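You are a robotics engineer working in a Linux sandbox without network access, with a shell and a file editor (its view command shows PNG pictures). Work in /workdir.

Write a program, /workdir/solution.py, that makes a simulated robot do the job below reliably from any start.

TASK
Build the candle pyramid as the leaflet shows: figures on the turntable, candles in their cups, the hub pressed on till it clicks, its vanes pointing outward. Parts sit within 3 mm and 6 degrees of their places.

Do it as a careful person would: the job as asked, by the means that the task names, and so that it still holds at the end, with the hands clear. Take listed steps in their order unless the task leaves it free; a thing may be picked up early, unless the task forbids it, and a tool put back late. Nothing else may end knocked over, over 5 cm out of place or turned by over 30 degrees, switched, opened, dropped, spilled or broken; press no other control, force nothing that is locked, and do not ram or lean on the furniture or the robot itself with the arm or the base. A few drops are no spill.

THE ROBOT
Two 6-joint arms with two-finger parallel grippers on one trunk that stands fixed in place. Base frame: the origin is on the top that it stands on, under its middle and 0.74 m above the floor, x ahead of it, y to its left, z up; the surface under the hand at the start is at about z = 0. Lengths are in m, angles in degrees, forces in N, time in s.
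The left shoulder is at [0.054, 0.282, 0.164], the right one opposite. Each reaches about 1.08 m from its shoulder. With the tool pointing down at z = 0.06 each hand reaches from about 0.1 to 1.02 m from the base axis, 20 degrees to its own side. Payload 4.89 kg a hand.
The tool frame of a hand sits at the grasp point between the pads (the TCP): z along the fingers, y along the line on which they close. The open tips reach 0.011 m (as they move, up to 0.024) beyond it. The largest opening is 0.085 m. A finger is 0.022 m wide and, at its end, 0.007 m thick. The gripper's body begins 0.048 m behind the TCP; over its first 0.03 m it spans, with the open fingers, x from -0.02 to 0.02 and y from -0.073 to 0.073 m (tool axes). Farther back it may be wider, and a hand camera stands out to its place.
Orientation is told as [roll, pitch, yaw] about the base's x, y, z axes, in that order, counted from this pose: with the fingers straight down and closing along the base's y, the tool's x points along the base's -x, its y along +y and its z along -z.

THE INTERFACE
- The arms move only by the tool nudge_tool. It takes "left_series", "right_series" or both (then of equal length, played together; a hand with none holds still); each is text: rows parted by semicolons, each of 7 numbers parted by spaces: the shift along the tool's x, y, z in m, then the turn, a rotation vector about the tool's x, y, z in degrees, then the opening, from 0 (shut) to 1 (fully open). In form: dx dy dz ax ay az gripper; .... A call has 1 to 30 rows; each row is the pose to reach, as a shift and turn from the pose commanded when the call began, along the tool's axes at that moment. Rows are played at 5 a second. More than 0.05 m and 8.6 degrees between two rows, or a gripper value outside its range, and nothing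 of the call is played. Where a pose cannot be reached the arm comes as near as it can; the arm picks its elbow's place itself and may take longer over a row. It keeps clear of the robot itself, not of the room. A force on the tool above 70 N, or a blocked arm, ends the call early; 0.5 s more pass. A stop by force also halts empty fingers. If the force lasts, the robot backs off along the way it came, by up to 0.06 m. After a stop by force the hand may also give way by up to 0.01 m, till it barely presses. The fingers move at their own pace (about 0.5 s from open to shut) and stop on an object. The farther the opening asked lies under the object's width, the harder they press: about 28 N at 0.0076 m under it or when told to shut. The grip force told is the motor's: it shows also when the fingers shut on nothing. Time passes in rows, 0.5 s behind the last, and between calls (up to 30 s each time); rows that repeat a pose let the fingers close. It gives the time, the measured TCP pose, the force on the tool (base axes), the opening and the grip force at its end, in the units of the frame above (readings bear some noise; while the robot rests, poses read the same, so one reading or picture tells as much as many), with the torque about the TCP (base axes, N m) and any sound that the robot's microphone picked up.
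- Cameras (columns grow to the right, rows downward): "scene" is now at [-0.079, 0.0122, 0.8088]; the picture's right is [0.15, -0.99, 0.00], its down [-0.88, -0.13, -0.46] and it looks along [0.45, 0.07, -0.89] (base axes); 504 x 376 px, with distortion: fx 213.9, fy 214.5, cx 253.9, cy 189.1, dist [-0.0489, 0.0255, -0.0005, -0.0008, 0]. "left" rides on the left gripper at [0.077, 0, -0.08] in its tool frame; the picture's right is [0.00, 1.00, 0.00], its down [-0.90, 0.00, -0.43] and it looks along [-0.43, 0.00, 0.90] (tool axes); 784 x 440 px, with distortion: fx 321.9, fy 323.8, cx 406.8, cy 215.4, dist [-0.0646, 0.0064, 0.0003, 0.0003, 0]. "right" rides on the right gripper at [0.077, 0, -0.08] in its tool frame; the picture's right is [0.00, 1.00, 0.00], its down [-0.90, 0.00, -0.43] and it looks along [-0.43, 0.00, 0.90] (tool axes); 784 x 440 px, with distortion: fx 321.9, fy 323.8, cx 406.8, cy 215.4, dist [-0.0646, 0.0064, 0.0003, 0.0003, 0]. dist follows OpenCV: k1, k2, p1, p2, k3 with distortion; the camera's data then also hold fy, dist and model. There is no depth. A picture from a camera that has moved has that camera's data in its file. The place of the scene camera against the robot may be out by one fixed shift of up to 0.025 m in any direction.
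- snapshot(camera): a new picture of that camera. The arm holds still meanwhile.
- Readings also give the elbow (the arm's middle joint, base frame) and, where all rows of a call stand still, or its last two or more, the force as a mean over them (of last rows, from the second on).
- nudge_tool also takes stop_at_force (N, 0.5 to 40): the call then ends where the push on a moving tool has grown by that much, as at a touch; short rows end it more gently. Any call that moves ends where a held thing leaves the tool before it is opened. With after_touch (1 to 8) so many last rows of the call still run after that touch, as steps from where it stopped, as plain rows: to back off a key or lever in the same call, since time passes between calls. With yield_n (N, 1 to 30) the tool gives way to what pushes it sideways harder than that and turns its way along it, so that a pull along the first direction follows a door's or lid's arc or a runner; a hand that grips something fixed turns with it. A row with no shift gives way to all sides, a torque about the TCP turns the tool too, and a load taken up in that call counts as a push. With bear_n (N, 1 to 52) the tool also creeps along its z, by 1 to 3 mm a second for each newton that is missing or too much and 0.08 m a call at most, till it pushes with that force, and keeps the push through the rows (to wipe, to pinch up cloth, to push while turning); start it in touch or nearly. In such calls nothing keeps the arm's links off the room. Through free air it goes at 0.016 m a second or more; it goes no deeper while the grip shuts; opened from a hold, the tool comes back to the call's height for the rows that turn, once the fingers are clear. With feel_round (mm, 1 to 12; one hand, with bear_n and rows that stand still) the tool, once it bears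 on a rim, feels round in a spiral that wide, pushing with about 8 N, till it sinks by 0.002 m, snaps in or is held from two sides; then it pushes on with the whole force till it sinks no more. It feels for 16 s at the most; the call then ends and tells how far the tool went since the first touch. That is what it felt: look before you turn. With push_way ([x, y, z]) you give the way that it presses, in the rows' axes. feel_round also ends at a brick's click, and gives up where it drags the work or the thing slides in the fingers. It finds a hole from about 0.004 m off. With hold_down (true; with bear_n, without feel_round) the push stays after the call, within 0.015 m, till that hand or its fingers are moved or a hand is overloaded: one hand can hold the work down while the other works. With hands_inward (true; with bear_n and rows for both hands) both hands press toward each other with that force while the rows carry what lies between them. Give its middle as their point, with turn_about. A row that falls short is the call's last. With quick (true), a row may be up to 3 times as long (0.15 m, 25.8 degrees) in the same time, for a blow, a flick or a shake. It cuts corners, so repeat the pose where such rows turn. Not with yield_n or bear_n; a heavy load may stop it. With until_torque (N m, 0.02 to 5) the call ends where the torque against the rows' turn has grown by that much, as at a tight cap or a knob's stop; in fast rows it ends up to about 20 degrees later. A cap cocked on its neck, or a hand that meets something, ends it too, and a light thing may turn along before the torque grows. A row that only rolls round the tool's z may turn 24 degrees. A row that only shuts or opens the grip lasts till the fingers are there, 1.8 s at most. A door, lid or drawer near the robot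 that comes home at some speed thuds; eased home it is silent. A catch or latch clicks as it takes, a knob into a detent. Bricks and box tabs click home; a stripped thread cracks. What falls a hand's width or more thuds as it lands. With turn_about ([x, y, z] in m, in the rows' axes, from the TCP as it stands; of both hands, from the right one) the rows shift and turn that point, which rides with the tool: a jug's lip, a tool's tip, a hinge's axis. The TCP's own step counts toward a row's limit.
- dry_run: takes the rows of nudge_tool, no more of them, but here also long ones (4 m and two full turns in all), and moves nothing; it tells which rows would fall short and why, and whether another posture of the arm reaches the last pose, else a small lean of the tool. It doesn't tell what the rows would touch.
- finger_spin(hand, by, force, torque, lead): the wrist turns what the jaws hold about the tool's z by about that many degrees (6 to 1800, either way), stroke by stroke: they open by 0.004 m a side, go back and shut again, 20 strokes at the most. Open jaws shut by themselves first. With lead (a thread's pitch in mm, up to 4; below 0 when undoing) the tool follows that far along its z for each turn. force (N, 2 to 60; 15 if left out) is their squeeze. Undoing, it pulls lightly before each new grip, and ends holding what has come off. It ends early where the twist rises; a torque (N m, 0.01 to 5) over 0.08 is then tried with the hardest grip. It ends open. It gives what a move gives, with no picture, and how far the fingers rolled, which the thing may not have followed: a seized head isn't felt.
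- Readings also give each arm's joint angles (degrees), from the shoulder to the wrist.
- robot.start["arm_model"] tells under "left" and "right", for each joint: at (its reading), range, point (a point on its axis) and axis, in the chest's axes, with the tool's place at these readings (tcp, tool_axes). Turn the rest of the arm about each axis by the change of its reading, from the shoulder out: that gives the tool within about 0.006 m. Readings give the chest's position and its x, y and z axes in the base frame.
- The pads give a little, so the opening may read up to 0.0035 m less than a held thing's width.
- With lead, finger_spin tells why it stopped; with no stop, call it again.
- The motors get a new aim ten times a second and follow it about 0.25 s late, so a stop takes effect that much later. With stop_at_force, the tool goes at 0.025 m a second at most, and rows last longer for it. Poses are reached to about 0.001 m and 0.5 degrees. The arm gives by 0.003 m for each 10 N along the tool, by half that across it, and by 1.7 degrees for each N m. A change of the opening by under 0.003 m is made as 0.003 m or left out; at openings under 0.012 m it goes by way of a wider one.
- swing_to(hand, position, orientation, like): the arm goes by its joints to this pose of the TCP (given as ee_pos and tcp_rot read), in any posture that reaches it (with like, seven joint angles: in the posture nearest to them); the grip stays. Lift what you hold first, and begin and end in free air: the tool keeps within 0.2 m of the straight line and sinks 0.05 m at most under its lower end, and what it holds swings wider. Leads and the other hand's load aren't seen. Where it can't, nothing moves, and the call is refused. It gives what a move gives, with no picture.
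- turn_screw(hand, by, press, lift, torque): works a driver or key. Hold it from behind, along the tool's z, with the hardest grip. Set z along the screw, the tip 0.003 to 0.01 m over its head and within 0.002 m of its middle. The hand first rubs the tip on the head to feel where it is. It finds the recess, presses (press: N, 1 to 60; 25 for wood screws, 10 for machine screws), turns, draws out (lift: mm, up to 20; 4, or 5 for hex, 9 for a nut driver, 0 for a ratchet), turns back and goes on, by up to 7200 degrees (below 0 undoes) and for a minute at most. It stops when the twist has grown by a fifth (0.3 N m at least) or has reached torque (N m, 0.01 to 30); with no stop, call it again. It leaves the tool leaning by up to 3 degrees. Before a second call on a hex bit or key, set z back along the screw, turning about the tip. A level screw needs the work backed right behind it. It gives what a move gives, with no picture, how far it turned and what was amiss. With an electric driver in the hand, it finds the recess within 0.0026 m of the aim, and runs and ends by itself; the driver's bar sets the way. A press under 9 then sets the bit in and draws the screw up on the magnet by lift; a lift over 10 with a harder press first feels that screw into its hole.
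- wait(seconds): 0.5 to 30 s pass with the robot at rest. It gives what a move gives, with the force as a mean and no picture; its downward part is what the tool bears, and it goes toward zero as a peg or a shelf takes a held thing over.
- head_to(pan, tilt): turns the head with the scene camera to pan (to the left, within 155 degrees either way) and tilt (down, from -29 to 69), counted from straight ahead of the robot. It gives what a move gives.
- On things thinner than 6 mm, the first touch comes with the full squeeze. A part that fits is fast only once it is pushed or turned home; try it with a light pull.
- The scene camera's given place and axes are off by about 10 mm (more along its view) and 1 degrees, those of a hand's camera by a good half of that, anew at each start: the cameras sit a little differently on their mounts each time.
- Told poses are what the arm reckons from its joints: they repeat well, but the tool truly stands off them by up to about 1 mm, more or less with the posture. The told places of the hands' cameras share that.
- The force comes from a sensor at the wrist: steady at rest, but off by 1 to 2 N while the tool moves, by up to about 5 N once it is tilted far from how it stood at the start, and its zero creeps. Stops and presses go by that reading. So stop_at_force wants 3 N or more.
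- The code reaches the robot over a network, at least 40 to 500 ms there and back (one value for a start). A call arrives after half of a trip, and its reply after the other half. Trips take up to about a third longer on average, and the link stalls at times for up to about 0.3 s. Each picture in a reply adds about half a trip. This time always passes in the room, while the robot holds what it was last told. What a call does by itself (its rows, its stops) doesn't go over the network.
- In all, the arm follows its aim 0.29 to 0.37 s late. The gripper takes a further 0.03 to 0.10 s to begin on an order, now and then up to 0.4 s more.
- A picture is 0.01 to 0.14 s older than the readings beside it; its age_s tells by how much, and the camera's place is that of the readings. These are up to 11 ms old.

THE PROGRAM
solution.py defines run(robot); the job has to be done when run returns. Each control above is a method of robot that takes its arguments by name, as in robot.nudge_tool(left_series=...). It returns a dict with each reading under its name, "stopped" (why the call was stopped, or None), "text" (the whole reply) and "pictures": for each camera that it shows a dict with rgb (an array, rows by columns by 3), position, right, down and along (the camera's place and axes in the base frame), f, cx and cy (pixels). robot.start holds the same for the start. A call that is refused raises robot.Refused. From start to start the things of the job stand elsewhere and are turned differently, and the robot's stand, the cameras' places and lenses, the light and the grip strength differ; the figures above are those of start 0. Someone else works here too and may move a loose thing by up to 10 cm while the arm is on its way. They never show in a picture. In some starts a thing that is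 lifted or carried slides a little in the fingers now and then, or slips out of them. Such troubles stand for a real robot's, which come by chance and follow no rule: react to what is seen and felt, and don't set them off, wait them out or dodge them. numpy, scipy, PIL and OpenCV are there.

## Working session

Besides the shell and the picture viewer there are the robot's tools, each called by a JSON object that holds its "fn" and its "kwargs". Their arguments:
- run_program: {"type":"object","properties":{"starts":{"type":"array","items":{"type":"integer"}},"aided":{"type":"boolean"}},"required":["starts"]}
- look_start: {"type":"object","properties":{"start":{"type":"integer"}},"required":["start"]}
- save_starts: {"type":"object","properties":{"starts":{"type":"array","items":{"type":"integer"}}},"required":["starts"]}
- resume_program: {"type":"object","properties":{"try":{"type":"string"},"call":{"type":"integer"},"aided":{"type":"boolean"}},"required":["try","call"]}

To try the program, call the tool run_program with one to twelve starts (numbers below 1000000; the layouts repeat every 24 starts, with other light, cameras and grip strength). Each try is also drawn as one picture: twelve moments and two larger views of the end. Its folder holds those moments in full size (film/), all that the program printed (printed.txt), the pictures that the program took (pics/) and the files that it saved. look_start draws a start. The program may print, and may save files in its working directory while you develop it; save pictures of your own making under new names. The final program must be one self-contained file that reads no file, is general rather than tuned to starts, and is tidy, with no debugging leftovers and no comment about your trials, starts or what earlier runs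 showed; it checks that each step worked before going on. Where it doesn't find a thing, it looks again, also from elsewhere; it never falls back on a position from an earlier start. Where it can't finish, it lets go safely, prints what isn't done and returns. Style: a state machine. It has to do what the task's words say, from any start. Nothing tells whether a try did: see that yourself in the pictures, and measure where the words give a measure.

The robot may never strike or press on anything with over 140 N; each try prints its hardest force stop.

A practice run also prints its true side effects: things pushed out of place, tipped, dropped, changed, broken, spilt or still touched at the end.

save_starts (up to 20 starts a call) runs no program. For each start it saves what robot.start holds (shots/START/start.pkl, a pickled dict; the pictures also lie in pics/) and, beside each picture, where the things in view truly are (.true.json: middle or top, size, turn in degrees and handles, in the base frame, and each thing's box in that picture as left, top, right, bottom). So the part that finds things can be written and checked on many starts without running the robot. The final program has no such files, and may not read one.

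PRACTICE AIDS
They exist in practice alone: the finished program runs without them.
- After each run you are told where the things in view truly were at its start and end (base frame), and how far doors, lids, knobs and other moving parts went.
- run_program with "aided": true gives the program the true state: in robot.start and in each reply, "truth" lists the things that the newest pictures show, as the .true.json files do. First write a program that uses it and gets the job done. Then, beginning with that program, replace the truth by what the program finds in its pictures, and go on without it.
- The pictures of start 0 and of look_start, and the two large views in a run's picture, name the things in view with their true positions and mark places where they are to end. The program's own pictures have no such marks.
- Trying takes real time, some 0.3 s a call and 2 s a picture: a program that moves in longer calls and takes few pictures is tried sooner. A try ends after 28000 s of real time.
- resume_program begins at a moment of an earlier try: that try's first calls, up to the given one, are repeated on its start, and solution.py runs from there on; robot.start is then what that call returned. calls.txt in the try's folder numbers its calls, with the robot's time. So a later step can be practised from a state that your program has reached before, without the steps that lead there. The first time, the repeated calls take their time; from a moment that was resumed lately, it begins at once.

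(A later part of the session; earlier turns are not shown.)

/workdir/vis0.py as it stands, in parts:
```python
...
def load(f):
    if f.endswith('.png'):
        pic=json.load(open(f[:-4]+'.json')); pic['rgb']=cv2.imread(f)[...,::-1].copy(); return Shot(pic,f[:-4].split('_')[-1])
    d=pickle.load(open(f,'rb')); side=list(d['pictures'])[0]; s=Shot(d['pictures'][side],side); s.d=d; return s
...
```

```bash
cd /workdir && cat src/c_vision.py
```

```text
# ---------------------------------------------------------------- vision

# Log red/green, log blue/green and log brightness against the table's: middles and spreads.
COLOURS = {
    "table": ((0.0, 0.0, -0.2), (0.05, 0.06, 0.9)),
    "white": ((0.09, 0.08, 0.0), (0.07, 0.08, 0.9)),
    "steel": ((0.07, 0.05, -0.3), (0.1, 0.12, 1.2)),
    "black": ((0.07, 0.1, -1.6), (0.12, 0.12, 0.9)),
    "wood": ((0.3, -0.22, -0.35), (0.14, 0.16, 1.0)),
    "walnut": ((0.31, -0.11, -1.0), (0.14, 0.13, 0.8)),
    "brass": ((0.35, -0.8, -0.4), (0.3, 0.45, 1.5)),
    "red": ((1.0, 0.05, -1.2), (0.62, 0.25, 1.3)),
    "green": ((-0.31, -0.17, -1.0), (0.2, 0.17, 0.9)),
}


def tints(rgb):
    logs = np.log(rgb + 6.0)
    return np.stack([logs[..., 0] - logs[..., 1], logs[..., 2] - logs[..., 1], logs[..., 1]], -1)


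def table_tint(rgb):
    """The colour of the table, which fills the greenest part of a picture from above."""
    pixels = tints(rgb[rgb[..., 1] > 60].astype(np.float32))
    greenness = pixels[:, 0] + pixels[:, 1]
    return np.median(pixels[greenness < np.percentile(greenness, 40)], 0)


def camera_pose(picture):
    pose = shift(*picture["position"])
    left, _, right = np.linalg.svd(np.array([picture["right"], picture["down"], picture["along"]]).T)
    pose[:3, :3] = left @ right
    return pose


def sample(image, pixels):
    return cv2.remap(image, pixels.astype(np.float32), None, cv2.INTER_CUBIC, borderMode=cv2.BORDER_REPLICATE)


def convex_loop(flat):
    return cv2.convexHull(np.ascontiguousarray(flat, np.float32), clockwise=True, returnPoints=False).ravel()


def trace(loop, flat, spacing, most):
    """Points of a closed loop, evenly spaced in its flat picture, each with a second point just ahead."""
    ends = np.r_[0.0, np.cumsum(length(np.roll(flat, -1, 0) - flat))]
    count = int(np.clip(ends[-1] / spacing, 6, most))
    places = np.interp((np.arange(count) + 0.5) / count * ends[-1], ends, np.arange(len(ends)))
    index = np.minimum(places.astype(int), len(loop) - 1)
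    sides = (np.roll(loop, -1, 0) - loop)[index]
    points = loop[index] + (places - index)[:, None] * sides
    return np.stack([points, points + 1e-4 * unit(sides)], 1)


class Shot:
    """One picture of a hand camera, and the hands as they stood when it was taken."""

    def __init__(self, picture, mount, table, hands):
        self.told = camera_pose(picture)
        self.pose = self.told @ mount
        self.hands = hands
        self.focal, self.centre = np.array([picture["f"], picture["fy"]]), np.array([picture["cx"], picture["cy"]])
        self.distortion = np.array(picture["dist"], float)
        smooth = cv2.GaussianBlur(picture["rgb"].astype(np.float32), (0, 0), 0.7)
        self.image = 2.0 * smooth - smooth.mean(2, keepdims=True)
        self.size = np.array(smooth.shape[1::-1])
        colours = tints(smooth) - table
        self.likeness = {name: 1 / (1 + length((colours - np.float32(middle)) / np.float32(width)) ** 4)
                         for name, (middle, width) in COLOURS.items()}
        dark = (self.likeness["black"] > 0.4).astype(np.uint8)
        self.open_view = np.pad(1 - cv2.dilate(cv2.erode(dark, np.ones((23, 23))), np.ones((31, 31)))[1:-1, 1:-1], 1)

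    @property
    def frame(self):
        return self.pose

    def local(self, points):
        return (points - self.pose[:3, 3]) @ self.pose[:3, :3]

    def project(self, points):
        local = self.local(points)
        depth = np.maximum(local[..., 2], 0.002)
        x, y = local[..., 0] / depth, local[..., 1] / depth
        k1, k2, p1, p2, k3 = self.distortion
        r = x * x + y * y
        gain = 1 + r * (k1 + r * (k2 + r * k3)) + 2 * (p1 * y + p2 * x)
        return np.stack([x * gain + p2 * r, y * gain + p1 * r], -1) * self.focal + self.centre

    def shows(self, pixels):
        return ((pixels > 3) & (pixels < self.size - 4)).all(-1)

    def glance(self, colour, points):
        """How like a colour the picture is at these points, and whether it shows them."""
        u, v = np.moveaxis(np.rint(self.project(points).clip(0, self.size - 1)).astype(int), -1, 0)
        return self.likeness[colour][v, u], self.open_view[v, u]

    def without(self, things):
        """The same picture with the colours of known things toned down."""
        result = copy.copy(self)
        result.likeness = {colour: like.copy() for colour, like in self.likeness.items()}
        for thing in things:
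            for loop, colour in self.loops(thing):
                corners = np.rint(self.project(apply(thing.pose, loop)).clip(-5000, 5000)).astype(np.int32)
                cv2.fillPoly(result.likeness[colour], [corners], 0.35)
        return result

    def loops(self, thing, rims=()):
        """The outlines of a thing's solids and the rims that face the camera, with their colours."""
        eye = point(inverse(thing.pose), self.pose[:3, 3])
        for solid in thing.kind.solids:
            local = self.local(apply(thing.pose, solid.corners))
            if local[:, 2].min() > 0.02:
                yield solid.corners[convex_loop(local[:, :2] / local[:, 2:])], solid.colour
        for rim in rims:
            if unit(np.cross(rim[1] - rim[0], rim[2] - rim[1])) @ unit(eye - rim[0]) > 0.2:
                yield rim, ""


def hidden(eyes, points, things):
    """Which points cannot be seen from an eye because of these things."""
    result = np.zeros(len(points), bool)
    rays = points - eyes
    for thing in things:
        share = np.clip(np.sum((thing.middle - eyes) * rays, -1) / np.sum(rays * rays, -1), 0.0, 1.0)
        near = ~result & (length(eyes + share[:, None] * rays - thing.middle) < thing.kind.radius)
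        if near.any():
            origins, local = apply(inverse(thing.pose), (points - rays)[near]), rays[near] @ thing.pose[:3, :3]
            result[near] = np.min([solid.crossing(origins, local) for solid in thing.kind.solids], 0) < 1
    return result


class Edges:
    """The edges that one picture shows along the outline of a thing."""

    def __init__(self, shot, thing, others, reach):
        self.shot, self.thing = shot, thing
        self.points, self.normals, colours = self._outline(others, thing.kind.rims if reach < 3 else ())
        self.found, self.weights, self.agreement = np.zeros((0, 2)), np.zeros(0), np.zeros(0)
        if len(self.points):
            self._search(colours, reach)

    def _outline(self, others, rims):
        shot, pose = self.shot, self.thing.pose
        traces = [(trace(loop, shot.project(apply(pose, loop)).clip(-500, 1300), 2.5, 160), colour)
                  for loop, colour in shot.loops(self.thing, rims)]
        pairs = np.concatenate([pairs for pairs, _ in traces] + [np.zeros((0, 2, 3))])
        colours = np.array([colour for pairs, colour in traces for _ in pairs], str)
        points, pixels = pairs[:, 0], shot.project(apply(pose, pairs))
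        eye = point(inverse(pose), shot.pose[:3, 3])
        keep = shot.shows(pixels[:, 0])
        for solid in self.thing.kind.solids:
            keep &= solid.crossing(eye, points - eye) > np.where(colours == solid.colour, 9.0, 1.0)
        blockers = [other for other in list(others) + shot.hands if other is not self.thing]
        keep[keep] = ~hidden(shot.pose[:3, 3], apply(pose, points[keep]), blockers)
        normals = unit(pixels[:, 1] - pixels[:, 0]) @ np.array([[0.0, 1.0], [-1.0, 0.0]])
        return points[keep], normals[keep], colours[keep]

    def _search(self, colours, reach):
        pixels = self.shot.project(apply(self.thing.pose, self.points))
        steps = spread(reach + 2, 0.5)
        lines = pixels[:, None] + steps[:, None] * self.normals[:, None]
        slope = length(np.gradient(sample(self.shot.image, lines), 0.5, axis=1))
        like = np.ones(slope.shape)
        for colour in set(colours) - {""}:
            like[colours == colour] = sample(self.shot.likeness[colour], lines[colours == colour])
        before, peak, after, inner, outer = slope[:, 3:-5], slope[:, 4:-4], slope[:, 5:-3], like[:, :-8], like[:, 8:]
        steps = steps[4:-4]
        strength = np.clip((peak - 3) / 12, 0, 1) * (peak >= before) * (peak >= after)
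        merit = strength * np.sqrt(peak) * (0.3 + inner) * (1.6 - outer) / (1 + (steps / reach) ** 2)
        best = np.arange(len(pixels)), merit.argmax(1)
        bend = np.minimum(before[best] - 2 * peak[best] + after[best], -1e-6)
        offsets = steps[best[1]] + np.clip(0.25 * (before[best] - after[best]) / bend, -0.5, 0.5)
        self.found = pixels + offsets[:, None] * self.normals
        self.weights = strength[best] * (0.3 + 0.7 * inner[best])
        self.agreement = np.minimum(2 * strength[best], 1) * np.minimum(2 * inner[best], 1) / (1 + (offsets / 1.2) ** 4)

    def equations(self, movers, tolerance):
        """Weighted rows and misses of the least-squares problem for small motions of the movers."""
        places = apply(self.thing.pose, self.points)
        pixels = self.shot.project(places + np.r_[np.zeros((1, 3)), 1e-5 * np.eye(3)][:, None])
        misses = np.sum((self.found - pixels[0]) * self.normals, 1)
        slopes = np.sum((pixels[1:] - pixels[0]) * self.normals, 2).T / 1e-5
        rows = np.zeros((len(places), len(movers), 6))
        for index, members in enumerate(movers):
            for member, sign in ((self.thing, 1.0), (self.shot, -1.0)):
                if member in members:
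                    axes, pivot = member.frame[:3, :3], member.frame[:3, 3]
                    rows[:, index] = sign * np.c_[slopes @ axes, np.cross(places - pivot, slopes) @ axes]
        weights = np.sqrt(np.abs(self.weights) / (1 + (misses / tolerance) ** 2))
        return rows.reshape(-1, 6 * len(movers)) * weights[:, None], misses * weights


def doubt(across, up, tilt, spin):
    """How far something may be from where it is believed to be: millimetres and degrees."""
    return np.r_[np.array([across, across, up]) * MM, np.radians([tilt, tilt, spin])]


RESTING = doubt(4, 0.2, 0.2, 5)
LOOSE = doubt(3, 3, 3, 3)


class Fit:
    """Moves things and cameras until the outlines lie on the edges in the pictures.

    freedoms are pairs of a list of things or shots that move as one, and their doubt.
    """

    def __init__(self, freedoms):
        self.movers = [members for members, _ in freedoms]
        self.doubts = np.concatenate([doubts for _, doubts in freedoms])
        self.moved = np.zeros(len(self.doubts))

    def solve(self, edges, tolerance):
        for _ in range(3):
            rows, misses = map(np.concatenate, zip(*(each.equations(self.movers, tolerance) for each in edges)))
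            rows *= self.doubts
            change = np.linalg.solve(rows.T @ rows + np.eye(len(self.doubts)), rows.T @ misses - self.moved)
            self.moved += change
            for members, step in zip(self.movers, (change * self.doubts).reshape(-1, 6)):
                for member in members:
                    member.pose = member.frame @ motion(step, np.zeros(3)) @ inverse(member.frame) @ member.pose

    def run(self, things, shots, others, reaches=(5, 3, 1.5)):
        for reach in reaches:
            edges = [Edges(shot, thing, others, reach) for shot in shots for thing in things]
            self.solve(edges, reach / 3)
        return edges


def agreement(thing, shots, others):
    """The share of a thing's visible outline that the pictures bear out."""
    scores = [score for shot in shots for score in Edges(shot, thing, others, 2).agreement]
    return sum(scores) / (len(scores) + 10)


def probes(kind, pose):
    """For each colour, points of a thing that show it (weights over 0) and points beside them that do not."""
    dice, table = np.random.default_rng(0), {}
    up = pose[2, :3]
    for solid in kind.solids:
        count = int(np.clip(np.sqrt(solid.area) / 0.006, 4, 16))
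        first, second = dice.choice(solid.corners, (2, count))
        inside = 0.2 * solid.middle + 0.8 * (first + dice.random((count, 1)) * (second - first))
        loop = solid.corners[convex_loop(apply(pose, solid.corners)[:, :2])]
        pairs = trace(loop, apply(pose, loop)[:, :2], 0.015, 16)
        beside = pairs[:, 0] + (0.005 + 0.03 * np.sqrt(solid.area)) * unit(np.cross(up, pairs[:, 1] - pairs[:, 0]))
        for other in kind.solids:
            if other.colour == solid.colour:
                beside = beside[np.isinf(other.crossing(beside + up, -up[None]))]
        for points, sign in ((inside, 1.0), (beside, -0.7)):
            table.setdefault(solid.colour, []).extend(np.r_[at, sign * count / len(points)] for at in points)
    return {colour: np.array(rows) for colour, rows in table.items()}


def resemblance(kind, poses, shots):
    """How well the colours in the pictures go with a thing at each of these poses, from -1 to 1."""
    total, seen = np.zeros(len(poses)), np.zeros(len(poses))
    for colour, rows in probes(kind, poses[0]).items():
        points, weights = apply(poses, rows[:, :3]), rows[:, 3]
        seen += 0.5 * np.abs(weights).sum()
        for shot in shots:
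            like, shown = shot.glance(colour, points)
            total += ((2 * like - 1) * shown) @ weights
            seen += shown @ np.abs(weights)
    return total / seen


def most_alike(thing, steps, pivot, shots):
    """Moves a thing by that one of the steps which suits the colours best."""
    poses = motion(np.r_[np.zeros((1, 6)), steps], pivot) @ thing.pose
    thing.pose = poses[resemblance(thing.kind, poses, shots).argmax()]


def level_steps(places, yaws):
    return np.array([[x, y, 0, 0, 0, np.radians(yaw)] for x, y in places for yaw in yaws]).reshape(-1, 6)


def guesses(kind, rest, shots, area, count):
    """The likeliest poses, by colour, of things that rest in this way within an area (low, high)."""
    key = kind.solids[0]
    middle = point(rest, key.middle)
    width = min(cv2.minAreaRect(apply(rest, key.corners)[:, :2].astype(np.float32))[1])
    step = np.clip(width / 5, 0.003, 0.012)
    grid = np.stack(np.meshgrid(*map(np.arange, *area, (step, step)), middle[2]), -1)[:, :, 0]
    like, shown = np.array([shot.glance(key.colour, grid) for shot in shots]).swapaxes(0, 1)
    evidence = cv2.blur((like * shown).sum(0) / (shown.sum(0) + 0.2), (int(0.5 * width / step) | 1,) * 2).ravel()
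    places = grid.reshape(-1, 3)[np.argsort(-evidence)[:min(1500, np.sum(evidence > 0.4))], :2] - middle[:2]
    upright = abs(rest[2, 2]) > 0.999
    period = 360 if not upright else 360 / kind.turns if kind.turns else 1
    swing = np.clip(np.degrees(1.5 * step / length((apply(rest, kind.corners) - middle)[:, :2]).max()), 6, 15)
    poses = motion(level_steps(places, np.arange(0, period, swing)), middle) @ rest
    scores = resemblance(kind, poses, shots) if len(poses) else np.zeros(1)
    for _ in range(count):
        if scores.max() < 0.15:
            return
        thing = Thing(kind, poses[scores.argmax()])
        scores[length(apply(poses, key.middle[None])[:, 0] - point(thing.pose, key.middle)) < max(width, 0.02)] = 0
        finer = level_steps(itertools.product(spread(step, step / 3), repeat=2), spread(swing, swing / 3))
        most_alike(thing, finer, point(thing.pose, key.middle), shots)
        yield thing


def best_agreeing(thing, poses, shots, others):
    """Puts a thing at that one of the poses which suits the edges best."""
    rest = [other for other in others if other is not thing]
    thing.pose = max(poses, key=lambda pose: agreement(Thing(thing.kind, pose), shots, rest))


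def find_spin(thing, shots, others):
    """Tells by the edges how a thing whose outline is round is turned about its own axis."""
    step = {BASE: 90, HUB: 6, TURNTABLE: 5}.get(thing.kind)
    if step:
        near = sorted((shot for shot in shots if shot.shows(shot.project(thing.middle))),
                      key=lambda shot: length(shot.local(thing.middle)))[:3]
        angles = sorted(spread(180 / thing.kind.turns, step)[1:], key=abs)
        best_agreeing(thing, [thing.pose @ turn("z", angle) for angle in angles], near, others)


def settle(thing, shots, others, doubts, reaches=(5, 3, 1.5)):
    """Fits one thing to the pictures, and tells how well it agrees with them."""
    Fit([([thing], doubts)]).run([thing], shots, others, reaches)
    return agreement(thing, shots, others)


def overlap(thing, other):
    first, second = (point(each.pose, each.kind.solids[0].middle) for each in (thing, other))
    return length(first - second) < (0.06 if thing.kind is VANE_RACK else 0.013)


def search(kind, rests, shots, area, others, count):
    """Up to so many things of one kind that the pictures show in an area, besides the known ones."""
    found = []
    for toned_down in (True, False, True):
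        fresh = [shot.without(others + found) for shot in shots] if toned_down else shots
        things = [thing for rest in rests for thing in guesses(kind, rest, fresh, area, kind.count + 2)]
        scores = [settle(thing, shots, others, RESTING, (6, 4, 3)) for thing in things]
        for index in np.argsort(scores)[::-1]:
            thing = things[index]
            if scores[index] > 0.6 * kind.convincing and not any(overlap(thing, other) for other in others + found):
                find_spin(thing, shots, others)
                if settle(thing, shots, others + found, RESTING, (2, 1.5)) > kind.convincing:
                    found.append(thing)
                if len(found) == count:
                    return found
    return found


def calibrate(views, area):
    """The base, and how each camera truly sits, from pictures of the base: a list for each camera."""
    edges = []
    for shot in sum(views, []):
        for base in guesses(BASE, shift(), [shot], area, 1):
            settle(base, [shot], [], doubt(10, 15, 1.5, 10), (6, 4, 3))
            find_spin(base, [shot], [])
            if settle(base, [shot], [], doubt(10, 15, 1.5, 10)) > 0.65:
                edges.append(Edges(shot, base, [], 2))
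    base = Thing(BASE, edges[0].thing.pose)
    base.pose = aligned(base.pose, shift(*base.pose[:2, 3]))
    for each in edges:
        if each.thing.pose[:, 0] @ base.pose[:, 0] < 0:
            each.points = apply(turn("z", 180), each.points)
        each.thing = base
    fit = Fit([([base], doubt(30, 0.05, 0.01, 10))] + [(shots, doubt(10, 10, 1, 1)) for shots in views])
    fit.solve(edges, 30)
    fit.run([base], [each.shot for each in edges], [], (3, 2, 1.5))
    return base, len(edges)
```

```bash
cd /workdir && cat src/d_kinematics.py && cat dv.py && cat t.py t3.py
```

```text
# ---------------------------------------------------------------- kinematics

class Linkage:
    """One arm in its elbow-up posture. The left one is worked out as the right one's mirror image."""

    def __init__(self, model, chest):
        used = [i for i, axis in enumerate(model["axis"]) if any(axis)]
        pivots = np.array(model["point"])[used] + chest
        axes = unit(np.array(model["axis"])[used])
        across = axes[1]
        links = np.diff(pivots, axis=0)
        flat = length(links - np.outer(links @ across, across))
        self.mirror = np.array([1.0, -np.sign(pivots[0, 1]), 1.0])
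        self.foot = pivots[0] * self.mirror
        self.upper, self.fore = flat[1], flat[2]
        self.wrist = abs(links[4] @ axes[4])
        self.offsets = np.abs((pivots - pivots[0]) @ across)
        self.hand = abs((np.array(model["tcp"]) + chest - pivots[4]) @ axes[5])
        self.limits = np.radians(np.array(model["range"])[used] + [5.0, -5.0])
        self.limits[2, 0] = np.radians(20.0)
        self.limits[4] = np.radians([20.0, 160.0])

    @staticmethod
    def _axes(pan):
        zero = np.zeros_like(pan)
        return np.stack([np.cos(pan), np.sin(pan), zero], -1), np.stack([-np.sin(pan), np.cos(pan), zero], -1)

    def joints(self, poses):
        """Joint angles for a stack of tool poses, and which of the poses are in reach."""
        x, z, place = (poses[:, :3, k] * self.mirror for k in (0, 2, 3))
        centre = place - self.hand * z - self.foot
        sine = self.offsets[5] / np.maximum(length(centre[:, :2]), 1e-6)
        pan = np.arctan2(centre[:, 1], centre[:, 0]) - np.arcsin(np.minimum(sine, 1.0))
        ahead, across = self._axes(pan)
        lean = np.sum(z * across, 1)
        normal = unit(across * lean[:, None] - z)
        out = np.cross(across, normal)
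        dip = np.arctan2(np.sum(normal * ahead, 1), normal[:, 2])
        knuckle = centre - self.wrist * out
        far, high = np.sum(knuckle * ahead, 1), knuckle[:, 2]
        cosine = (far ** 2 + high ** 2 - self.upper ** 2 - self.fore ** 2) / (2 * self.upper * self.fore)
        elbow = np.arccos(np.clip(cosine, -1.0, 1.0))
        lift = np.arctan2(far, high) - np.arctan2(self.fore * np.sin(elbow), self.upper + self.fore * np.cos(elbow))
        roll = np.arctan2(np.sum(x * np.cross(out, z), 1), -np.sum(x * out, 1))
        angles = np.stack([pan, lift, elbow, lift + elbow - dip, np.arccos(np.clip(lean, -1.0, 1.0)), roll], 1)
        within = (angles > self.limits[:, 0]) & (angles < self.limits[:, 1])
        return angles, within.all(1) & (sine < 0.8)

    def _chain(self, angles):
        pan, lift, elbow, nod = angles.T[:4, :, None]
        ahead, across = self._axes(pan[:, 0])
        bend = self.foot + self.upper * (ahead * np.sin(lift) + UP * np.cos(lift))
        knuckle = bend + self.fore * (ahead * np.sin(lift + elbow) + UP * np.cos(lift + elbow))
        dip = lift + elbow - nod
        return across, ahead * np.cos(dip) - UP * np.sin(dip), bend, knuckle

    def poses(self, angles):
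        across, out, _, knuckle = self._chain(angles)
        swing, roll = angles.T[4:, :, None]
        z = across * np.cos(swing) - np.cross(out, across) * np.sin(swing)
        x = np.cross(out, z) * np.sin(roll) - out * np.cos(roll)
        place = knuckle + self.offsets[5] * across + self.wrist * out + self.hand * z
        x, z, place = x * self.mirror, z * self.mirror, place * self.mirror
        poses = np.tile(np.eye(4), (len(angles), 1, 1))
        poses[:, :3] = np.stack([x, np.cross(z, x), z, place], -1)
        return poses

    def capsules(self, angles):
        """(ends, other ends, radius) of the foot, shoulder, upper arm, elbow, forearm and two wrist links."""
        across, out, bend, knuckle = self._chain(angles)
        foot = np.broadcast_to(self.foot, bend.shape)
        upper, wrist = self.offsets[1] * across, knuckle + self.offsets[5] * across
        links = [(foot - 0.15 * UP, foot + 0.02 * UP, 0.062),
                 (foot + 0.038 * across, foot + 0.158 * across, 0.06),
                 (foot + upper, bend + upper, 0.05),
                 (bend, bend + 0.147 * across, 0.06),
                 (bend, knuckle, 0.042),
                 (knuckle - 0.013 * across, wrist, 0.04),
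                 (wrist - 0.01 * out, wrist + 0.11 * out, 0.04)]
        return [(a * self.mirror, b * self.mirror, radius) for a, b, radius in links]


def capsule_distance(points, a, b, radius):
    """Distances of points (k, n, 3) from one capsule, or from k capsules."""
    offset, axis = points - a[..., None, :], (b - a)[..., None, :]
    share = np.clip(np.sum(offset * axis, -1) / np.sum(axis * axis, -1), 0.0, 1.0)
    return length(offset - share[..., None] * axis) - radius


import pickle,glob,time,sys
from lib import *
import lib
np.set_printoptions(suppress=True,precision=4,linewidth=200)
def mount0(side):
    x=np.load('/workdir/cal0.npy'); m=x[:6] if side=='left' else x[6:12]
    return motion(m,np.zeros(3))
def raw(f):
    d=pickle.load(open(f,'rb')); side=list(d['pictures'])[0]; return d,side,d['pictures'][side]
_T={}
def ld(f,mount=None,table=None):
    d,side,p=raw(f)
    if mount is None: mount=mount0(side)
    if table is None:
        if side not in _T: _T[side]=table_tint(raw(sorted(glob.glob(f'/workdir/runs/005_start0/base_{side}*.pkl'))[0])[2]['rgb'])
        table=_T[side]
    s=Shot(p,mount,table,[]); s.rgb=p['rgb']; s.d=d; s.side=side; return s
def save(im,f='/workdir/v/m.png'): cv2.imwrite(f,np.ascontiguousarray(im[...,::-1]))
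def hs(l):
    h=max(i.shape[0] for i in l); return np.hstack([np.pad(i,((0,h-i.shape[0]),(0,4),(0,0))) for i in l])
def vs(l):
    h=max(i.shape[1] for i in l); return np.vstack([np.pad(i,((0,4),(0,h-i.shape[1]),(0,0))) for i in l])
def overlay(shot,things,others=(),scale=3,box=None,pad=15,found=True,size=None):
    E=[Edges(shot,t,others,2) for t in things]
    P=[shot.project(apply(e.thing.pose,e.points)) for e in E]
    A=np.concatenate(P+[np.zeros((0,2))])
    if box is None: box=[*np.maximum(A.min(0)-pad,0).astype(int),*np.minimum(A.max(0)+pad,shot.size).astype(int)] if len(A) else [0,0,*shot.size]
    if size: scale=min(size[0]/(box[2]-box[0]),size[1]/(box[3]-box[1]))
    rgb=getattr(shot,'rgb',None)
    if rgb is None: rgb=shot.image.clip(0,255).astype(np.uint8)
    im=cv2.resize(rgb[box[1]:box[3],box[0]:box[2]],None,fx=scale,fy=scale,interpolation=cv2.INTER_CUBIC)
    f=lambda p:tuple(int(round(v)) for v in (p-box[:2]+0.5)*scale-0.5)
    for e,p in zip(E,P):
        for a,b,w,g in zip(p,e.found,e.weights,e.agreement):
            cv2.circle(im,f(a),1 if scale>2 else 0,(0,255,255) if g>0.5 else (255,0,255),-1)
    return np.ascontiguousarray(im[::-1,::-1])
def pp(T):
    return f"[{T[0,3]*1e3:.1f} {T[1,3]*1e3:.1f} {T[2,3]*1e3:.1f}] yaw {heading(T):.1f} tilt {angle_between(T[:3,2],UP):.1f}"
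def ortho(s,o,ax,ay,w,h,res,step=0.01):
    X,Y=np.meshgrid(np.arange(-w,w,res),np.arange(h[1],h[0],-res))
    uv=s.project(np.array(o)+X[...,None]*np.array(ax)+Y[...,None]*np.array(ay))
    im=sample(s.rgb,uv).copy(); ov=im.copy()
    for k in np.arange(-int(w/step),int(w/step)+1):
        u=int(round((k*step+w)/res)); cv2.line(ov,(u,0),(u,9999),(0,255,255),1); cv2.putText(im,str(int(round(k*step*1000))),(u+1,10),0,0.33,(255,255,0))
    for k in np.arange(int(h[0]/step),int(h[1]/step)+1):
        v=int(round((h[1]-k*step)/res)); cv2.line(ov,(0,v),(9999,v),(0,255,255),1); cv2.putText(im,str(int(round(k*step*1000))),(1,v-1),0,0.33,(255,255,0))
    return cv2.addWeighted(im,0.85,ov,0.15,0)
from dv import *
AREA=((-0.06,-0.58),(0.72,0.56))
def get(st):
    V=[]
    for side in ('right','left'):
        fs=sorted(glob.glob(f'runs/010_start{st}/*_{side}.pkl')); tab=table_tint(raw(fs[0])[2]['rgb'])
        S=[ld(f,np.eye(4),tab) for f in fs]
        for s in S: s.hands=[Thing(k,s.told@inverse(CAMERA_IN_TOOL)) for k in hand_kinds(85)]
        V.append(S)
    t=time.time(); B,n=calibrate(V,AREA); print(st,round(time.time()-t,1),n,pp(B.pose),[t for t in V[0][0].d['truth'] if 'base' in t['name']][0]['centre'],[round(float(agreement(B,[s],[])),2) for s in sum(V,[])])
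    for S in V:
        m=difference(np.eye(4),inverse(S[0].told)@S[0].pose); print('   ',m[:3]*1e3,np.degrees(m[3:]))
    return V,B
if __name__=='__main__':
  for st in (14,5,7,9,13,20):
    V,B=get(st); pickle.dump(([inverse(S[0].told)@S[0].pose for S in V],B.pose),open(f'v/cal{st}.pkl','wb'))
from dv import *
from t import AREA
NAMES={'pyramid base':BASE,'turntable':TURNTABLE,'turned fir':FIR,'snowman':SNOWMAN,'turned post':POST,'small candle':CANDLE,'crossbar':CROSSBAR,'fan vane':VANE}
def get(st):
    M,Bp=pickle.load(open(f'v/cal{st}.pkl','rb')); V=[]
    for side,m in zip(('right','left'),M):
        fs=sorted(glob.glob(f'runs/010_start{st}/*_{side}.pkl')); tab=table_tint(raw(fs[0])[2]['rgb'])
        S=[ld(f,m,tab) for f in fs]
        for s in S: s.hands=[Thing(k,s.told@inverse(CAMERA_IN_TOOL)) for k in hand_kinds(85)]
        V+=S
    truth={(t['name'],tuple(t['centre'])) for s in V for t in s.d['truth']}
    return V,Thing(BASE,Bp),truth
if __name__=='__main__':
  ims=[]
  for st in map(int,sys.argv[1:]):
    V,B,truth=get(st); W=[B]; print('\nstart',st)
    for K in (LEAFLET,TURNTABLE,HUB,CANDLE,POST,LONG_RACK,VANE_RACK,BLOCK,CROSSBAR,FIR,SNOWMAN,VANE):
        t=time.time(); F=search(K,K.stands,V,AREA,W,K.count)
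        print(f'  {K.name} {time.time()-t:.1f}s','MISSING'*(len(F)<K.count),' | '.join(f'{agreement(f,V,W+F):.2f} '+(f'e{min(length(f.middle-c) for n,c in truth if NAMES[n] is K)*1e3:.1f}' if K in NAMES.values() else '') for f in F),end=';')
        W+=F[:K.count]
    ims.append(hs([overlay(V[i],W,W,scale=1,box=[0,0,784,440]) for i in (1,8)]))
    pickle.dump([(w.kind.name,w.pose) for w in W],open(f'v/w{st}.pkl','wb'))
  save(vs(ims))
```

```bash
cd /workdir && cat solution.py devlib.py; ls runs
```

```text
import sys; sys.path.insert(0,'/workdir')
from devlib import *
def run(robot):
    L=Hand(robot,'left'); R=Hand(robot,'right')
    L.go([*L.p[:2],0.45]); R.go([*R.p[:2],0.45])
    n=[0]; truth={}
    def look(H,name,t,d,a):
        H.go(view(t,d,ypr(*a)),a,hold=2); r=H.snap(f'{n[0]:02d}_{name}_{H.side}'); n[0]+=1
        for t in r['truth']: truth[t['name']]=t['centre']
    look(R,'survey',[0.36,-0.36,0],0.5,[0,22]); look(R,'survey',[0.33,-0.08,0],0.5,[0,22]); look(R,'survey',[0.22,0.15,0],0.52,[75,0])
    B=[*truth['pyramid base'][:2],0.03]
    def cal(H,sg):
        look(H,'cal',B,0.42,[100*sg,0]);look(H,'cal',B,0.34,[170*sg,5]);look(H,'cal',B,0.36,[80*sg,-15]);look(H,'cal',B,0.33,[-20*sg,20])
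    cal(R,1)
    R.go([0.4,-0.35,0.42],[0,0])
    look(L,'survey',[0.42,0.2,0],0.52,[0,12]); look(L,'survey',[0.3,0.35,0],0.52,[70,5])
    cal(L,-1)
    if abs(truth['turned fir'][0]-0.44)<0.002:
        for name,a in (('turned fir',[-90,0]),('snowman',[60,0])):
            p=[*truth[name][:2],0.03]; H,O=L,R
            H.go([p[0],p[1],0.36],a,0.5); H.go([p[0],p[1],0.1],hold=2);H.snap(name[-3:]+'_pre'); H.go(p,hold=1); H.go(g=0,hold=3); H.say(name)
            H.go([p[0],p[1],0.36]); Q=np.array([0.36,0.0,0.36]); H.go(Q,[-90,0],hold=1); oa=[90,-64.5]
            O.go(view(Q-[0,0,0.015],0.25,ypr(*oa)),oa);O.go(view(Q-[0,0,0.015],0.15,ypr(*oa)),oa,hold=2); O.snap(name[-3:]+'_a'); H.snap(name[-3:]+'_own')
            H.go(Q+[0,0,0.01],[-90,-45],hold=2); O.snap(name[-3:]+'_c')
            O.go(view(Q,0.3,ypr(*oa)),oa)
            H.go([p[0],p[1],0.36],a); H.go([p[0],p[1],0.05]); H.go(p,step=0.005); H.go(g=0.5,hold=2); H.go([p[0],p[1],0.36])
import numpy as np, pickle, time
from scipy.spatial.transform import Rotation as Rot
R0=np.diag([-1.,1.,-1.])
def rpy(r,p,y): return Rot.from_euler('xyz',[r,p,y],degrees=True).as_matrix()@R0
class Arm:
    def __init__(s,robot,side):
        s.r=robot; s.side=side; s.last=robot.start; s.sync(); s.g=min(1,robot.start[side+'_grip_width']/0.085)
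    def meas(s):
        return np.array(s.last[s.side+'_ee_pos']), rpy(*s.last[s.side+'_tcp_rot'])
    def sync(s): s.p,s.R=s.meas()
    def rows(s,poses):
        out=[]
        for p,R,g in poses:
            d=s.R.T@(p-s.p); a=Rot.from_matrix(s.R.T@R).as_rotvec(degrees=True)
            out.append(' '.join(f'{v:.5f}' for v in [*d,*a,g]))
        return '; '.join(out)
    def move(s,p=None,R=None,g=None,step=0.04,ang=8,hold=0,**kw):
        p=s.p if p is None else np.array(p,float); R=s.R if R is None else R; g=s.g if g is None else g
        rv=Rot.from_matrix(s.R.T@R).as_rotvec()
        n=max(1,int(np.ceil(np.linalg.norm(p-s.p)/step)),int(np.ceil(np.degrees(np.linalg.norm(rv))/ang)))
        poses=[(s.p+(p-s.p)*k/n, s.R@Rot.from_rotvec(rv*k/n).as_matrix(),g) for k in range(1,n+1)]+[(p,R,g)]*hold
        for i in range(0,len(poses),30):
            ch=poses[i:i+30]
            s.last=s.r.nudge_tool(**{s.side+'_series':s.rows(ch)},**kw)
            s.p,s.R,s.g=ch[-1]
            if s.last['stopped']:
                print('STOP',s.last['stopped']); s.sync(); break
        return s.last
    def snap(s,name=None):
        s.last=s.r.snapshot(camera=s.side)
        if name: pickle.dump(s.last,open(name+'.pkl','wb'))
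        return s.last
CAM=np.array([0.077,0,-0.08]); AL=np.array([-0.4311,0,0.9023])
def view(target,dist,R):
    return np.array(target)-R@(CAM+AL*dist)
def ypr(yaw,pitch=0,roll=0): return rpy(roll,pitch,yaw)
class Hand(Arm):
    def __init__(s,robot,side):
        super().__init__(robot,side); s.a=np.array(robot.start[side+'_tcp_rot'][::-1],float)
    def go(s,p=None,a=None,g=None,step=0.04,ang=8,hold=0,**kw):
        p=s.p if p is None else np.array(p,float); a=s.a if a is None else np.array(list(a)+[0]*(3-len(a)),float); g=s.g if g is None else g
        n=max(1,int(np.ceil(np.linalg.norm(p-s.p)/step)),int(np.ceil(np.abs(a-s.a).sum()/ang)))
        poses=[(s.p+(p-s.p)*k/n, ypr(*(s.a+(a-s.a)*k/n)),g) for k in range(1,n+1)]+[(p,ypr(*a),g)]*hold
        s.a=a
        for i in range(0,len(poses),30):
            ch=poses[i:i+30]
            s.last=s.r.nudge_tool(**{s.side+'_series':s.rows(ch)},**kw)
            s.p,s.R,s.g=ch[-1]
            if s.last['stopped'] or np.linalg.norm(s.meas()[0]-s.p)>0.006:
                print('STOP',s.last['stopped'],s.p,s.meas()[0]); s.say(); s.sync(); m=np.array(s.last[s.side+'_tcp_rot'][::-1]); s.a=s.a+(m-s.a+180)%360-180; break
        return s.last
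    def say(s,t=''):
        r=s.last; print(t,r['t'],*[r.get(s.side+'_'+k) for k in ['ee_pos','tcp_rot','contact_force','mean force','moment','grip_width','gripper_force']],r['stopped'],{k:v for k,v in r.items() if not k.startswith(('left_','right_','chest','head','left j','right j')) and k not in('t','text','stopped','pictures','truth')})
003_start0
004_start0
005_start0
006_start0
007_start0
008_start0
009_start0
010_start13
010_start14
010_start20
010_start5
010_start7
010_start9
```

```bash
cd /workdir; ls runs/010_start14 shots/0 shots/0/pics; cat mont.py pm.py
```

```text
runs/010_start14:
00_survey_right.pkl
01_survey_right.pkl
02_survey_right.pkl
03_cal_right.pkl
04_cal_right.pkl
05_cal_right.pkl
06_cal_right.pkl
07_survey_left.pkl
08_survey_left.pkl
09_cal_left.pkl
10_cal_left.pkl
11_cal_left.pkl
12_cal_left.pkl
calls.txt
film
film.png
fir_a.pkl
fir_c.pkl
fir_own.pkl
fir_pre.pkl
man_a.pkl
man_c.pkl
man_own.pkl
man_pre.pkl
pics
printed.txt
solution.py

shots/0:
pics
start.pkl

shots/0/pics:
000_left.json
000_left.png
000_left.true.json
000_right.json
000_right.png
000_right.true.json
000_scene.json
000_scene.png
000_scene.true.json
import sys
from PIL import Image, ImageDraw
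def mont(files,out,cols=2,scale=1,rot=False,crop=None):
    ims=[Image.open(f).convert('RGB') for f in files]
    if crop: ims=[i.crop(crop) for i in ims]
    if rot: ims=[i.rotate(180) for i in ims]
    ims=[i.resize((int(i.width*scale),int(i.height*scale)),Image.LANCZOS) for i in ims]
    w=max(i.width for i in ims);h=max(i.height for i in ims)
    o=Image.new('RGB',(w*cols,h*((len(ims)+cols-1)//cols)))
    for k,i in enumerate(ims):
        ImageDraw.Draw(i).text((3,3),'/'.join(files[k].split('/')[-3::2]),fill=(255,255,0))
        o.paste(i,((k%cols)*w,(k//cols)*h))
    o.save(out)
if __name__=='__main__':
    import argparse
    a=argparse.ArgumentParser();a.add_argument('f',nargs='+');a.add_argument('-o',default='/workdir/v/m.png');a.add_argument('-c',type=int,default=2);a.add_argument('-s',type=float,default=1);a.add_argument('-r',action='store_true');a.add_argument('--crop',type=int,nargs=4)
    a=a.parse_args();mont(a.f,a.o,a.c,a.s,a.r,a.crop)
import sys
from vis0 import *
def pm(files,out='/workdir/v/m.png',cols=2,rot=True,crop=None,scale=1):
    ims=[]
    for f in files:
        im=load(f).rgb
        if rot: im=im[::-1,::-1]
        if crop: im=im[crop[1]:crop[3],crop[0]:crop[2]]
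        im=cv2.resize(np.ascontiguousarray(im),None,fx=scale,fy=scale,interpolation=cv2.INTER_CUBIC)
        cv2.putText(im,f.split('/')[-1],(3,12),0,0.45,(255,255,0)); ims.append(im)
    while len(ims)%cols: ims.append(ims[0]*0)
    save(np.vstack([np.hstack(ims[i:i+cols]) for i in range(0,len(ims),cols)]),out)
if __name__=='__main__':
    import argparse
    a=argparse.ArgumentParser();a.add_argument('f',nargs='+');a.add_argument('-o',default='/workdir/v/m.png');a.add_argument('-c',type=int,default=2);a.add_argument('-s',type=float,default=1);a.add_argument('--crop',type=int,nargs=4)
    a=a.parse_args();pm(a.f,a.o,a.c,True,a.crop,a.s)
```

View /workdir/start0/pics/000_scene.png

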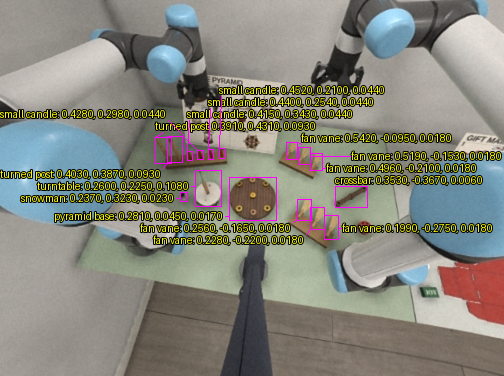

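```bash
cd /workdir && python3 - <<'E'
import json,glob,numpy as np
for s in range(24):
    T={}
    for f in glob.glob(f'shots/{s}/pics/*.true.json'):
        d=json.load(open(f))
        d=d if isinstance(d,list) else d.get('things',d)
        for t in d: T.setdefault(t['name'],set()).add(tuple(round(v*100) for v in t['centre'][:2]))
    print(s,' '.join(f"{k.split()[-1][:5]}{sorted(v)[0] if len(v)==1 else (sorted(v)[0],sorted(v)[-1])}".replace(' ','') for k,v in sorted(T.items())))
E
ls runs/00[5-9]_start0 | head -150 | tr '\n' ' '; python3 pm.py runs/010_start14/0[0127]*.pkl
```

```text
0 cross(35,-37) vane((20,-28),(54,-10)) base(28,4) candl((42,34),(45,21)) snowm(24,32) post((39,43),(40,39)) turnt(26,22)
1 cross(43,-47) vane((25,-38),(45,-29)) base(33,-8) candl((41,8),(41,22)) snowm(37,42) fir(49,36) post((40,32),(41,27)) turnt(21,25)
2 cross(44,-39) vane((18,-8),(46,-14)) base(37,2) candl((38,36),(40,22)) snowm(23,34) fir(58,40) post((38,41),(38,45)) turnt(5,13)
3 cross(35,-57) vane((24,-37),(53,-22)) base(28,-7) candl((40,17),(42,8)) snowm(36,40) fir(26,26) post((38,31),(39,26)) turnt(17,12)
4 cross(38,-50) vane((12,-18),(42,-25)) base(30,-7) candl((31,25),(33,11)) snowm(13,3) fir(19,7) post((30,29),(30,34)) turnt(10,20)
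5 cross(45,-50) vane((29,-35),(51,-20)) base(22,-8) candl((40,13),(42,0)) snowm(22,36) fir(32,40) post((40,18),(40,23)) turnt(24,23)
6 cross(41,-49) vane((24,-38),(52,-22)) base(32,-6) candl((41,9),(42,23)) snowm(32,22) fir(21,39) post((43,28),(43,32)) turnt(20,25)
7 cross(33,-39) vane((30,-26),(55,-6)) base(34,4) candl((42,21),(42,35)) snowm(27,46) fir(35,33) post((42,39),(42,44)) turnt(16,30)
8 cross(24,-42) vane((19,-12),(45,-18)) base(31,2) candl((41,17),(43,31)) snowm(24,48) post((43,36),(44,40)) turnt(5,16)
9 cross(34,-53) vane((29,-35),(51,-25)) base(31,-7) candl((40,12),(40,25)) snowm(46,17) post((40,30),(40,35)) turnt(27,40)
10 cross(41,-45) vane((22,-26),(50,-18)) base(28,-6) candl((35,11),(36,25)) snowm(10,-10) fir(27,40) post((37,30),(37,34)) turnt(12,21)
11 cross(34,-38) vane((20,-25),(40,-25)) base(34,4) candl((35,20),(36,34)) snowm(48,28) fir(44,52) post((37,38),(37,43)) turnt(13,-2)
12 cross(22,-48) vane((29,-27),(49,-38)) leafl(57,4) holde(43,-34) base(30,-6) candl((40,11),(41,25)) post((41,29),(41,34))
13 cross(46,-32) vane((29,-25),(48,-12)) base(34,2) candl((35,18),(37,32)) snowm(17,34) fir(46,17) post((37,37),(38,41)) turnt(5,18)
14 cross(60,-33) vane((27,-26),(49,-5)) base(26,2) candl((36,24),(37,19)) snowm(46,50) fir(44,28) post((35,38),(35,42)) turnt(17,24)
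15 cross(20,-54) hub(40,-42) vane((25,-36),(55,-29)) base(29,-7) candl((38,8),(38,22)) fir(45,13) post((38,27),(38,32))
16 cross(48,-40) vane((22,-22),(45,-22)) base(39,5) candl((41,29),(43,20)) snowm(13,15) post((40,38),(40,43)) turnt(23,37)
17 cross(44,-49) vane((14,-15),(48,-26)) base(38,-3) candl((44,25),(46,11)) snowm(34,34) fir(32,28) post((43,34),(44,29)) turnt(10,19)
18 cross(35,-48) vane((29,-32),(54,-19)) base(25,-5) candl((42,11),(45,25)) snowm(20,38) fir(16,27) post((46,29),(46,34)) turnt(26,24)
19 cross(49,-37) vane((29,-33),(48,-14)) base(23,-1) candl((39,9),(42,23)) snowm(42,42) fir(18,40) post((43,27),(44,32))
20 cross(31,-55) vane((23,-36),(46,-36)) base(20,-8) candl((42,4),(45,18)) snowm(18,11) post((45,22),(46,27)) turnt(8,18)
21 cross(48,-43) vane((20,-30),(46,-18)) base(27,-1) candl((38,26),(40,17)) snowm(12,5) fir(24,32) post(37,36) turnt(4,16)
22 cross(54,-42) vane((23,-19),(44,-20)) base(38,1) candl((37,28),(40,15)) snowm(25,38) fir(26,29) post((36,37),(37,33)) turnt(14,5)
23 cross(36,-34) vane((24,-12),(43,-16)) base(28,8) candl((35,32),(36,27)) snowm(25,45) fir(20,36) post((33,46),(34,41)) turnt(3,15)
runs/005_start0: base_left_00.pkl base_left_01.pkl base_left_02.pkl base_left_03.pkl base_left_04.pkl base_left_05.pkl base_left_06.pkl base_left_07.pkl base_left_08.pkl base_right_09.pkl base_right_10.pkl base_right_11.pkl base_right_12.pkl base_right_13.pkl base_right_14.pkl base_right_15.pkl base_right_16.pkl base_right_17.pkl calls.txt film film.png pics printed.txt solution.py  runs/006_start0: calls.txt candle_a.pkl candle_b.pkl candle_c.pkl candle_far.pkl candle_own.pkl film film.png hand-90.pkl hand0.pkl hand90.pkl pics post_a.pkl post_b.pkl post_far.pkl post_own.pkl printed.txt snow_a.pkl snow_b.pkl snow_c.pkl snow_far.pkl snow_own.pkl solution.py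 tt_a.pkl tt_b.pkl tt_far.pkl tt_own.pkl  runs/007_start0: bar_a.pkl bar_b.pkl bar_c.pkl bar_far.pkl bar_own.pkl calls.txt film film.png fir.pkl hub_a.pkl hub_b.pkl hub_c.pkl hub_far.pkl hub_own.pkl pics printed.txt snow.pkl solution.py tip.pkl tt_a.pkl tt_b.pkl tt_far.pkl tt_own.pkl vane_a.pkl vane_b.pkl vane_c.pkl vane_far.pkl vane_own.pkl  runs/008_start0: bar_0.pkl bar_1.pkl bar_2.pkl calls.txt candle_0.pkl candle_1.pkl candle_2.pkl film film.png pics post1_0.pkl post1_1.pkl post1_2.pkl post2_0.pkl post2_1.pkl post2_2.pkl printed.txt solution.py tt_0.pkl tt_1.pkl tt_2.pkl  runs/009_start0: calls.txt dry.pkl film film.png pics printed.txt solution.py 
```

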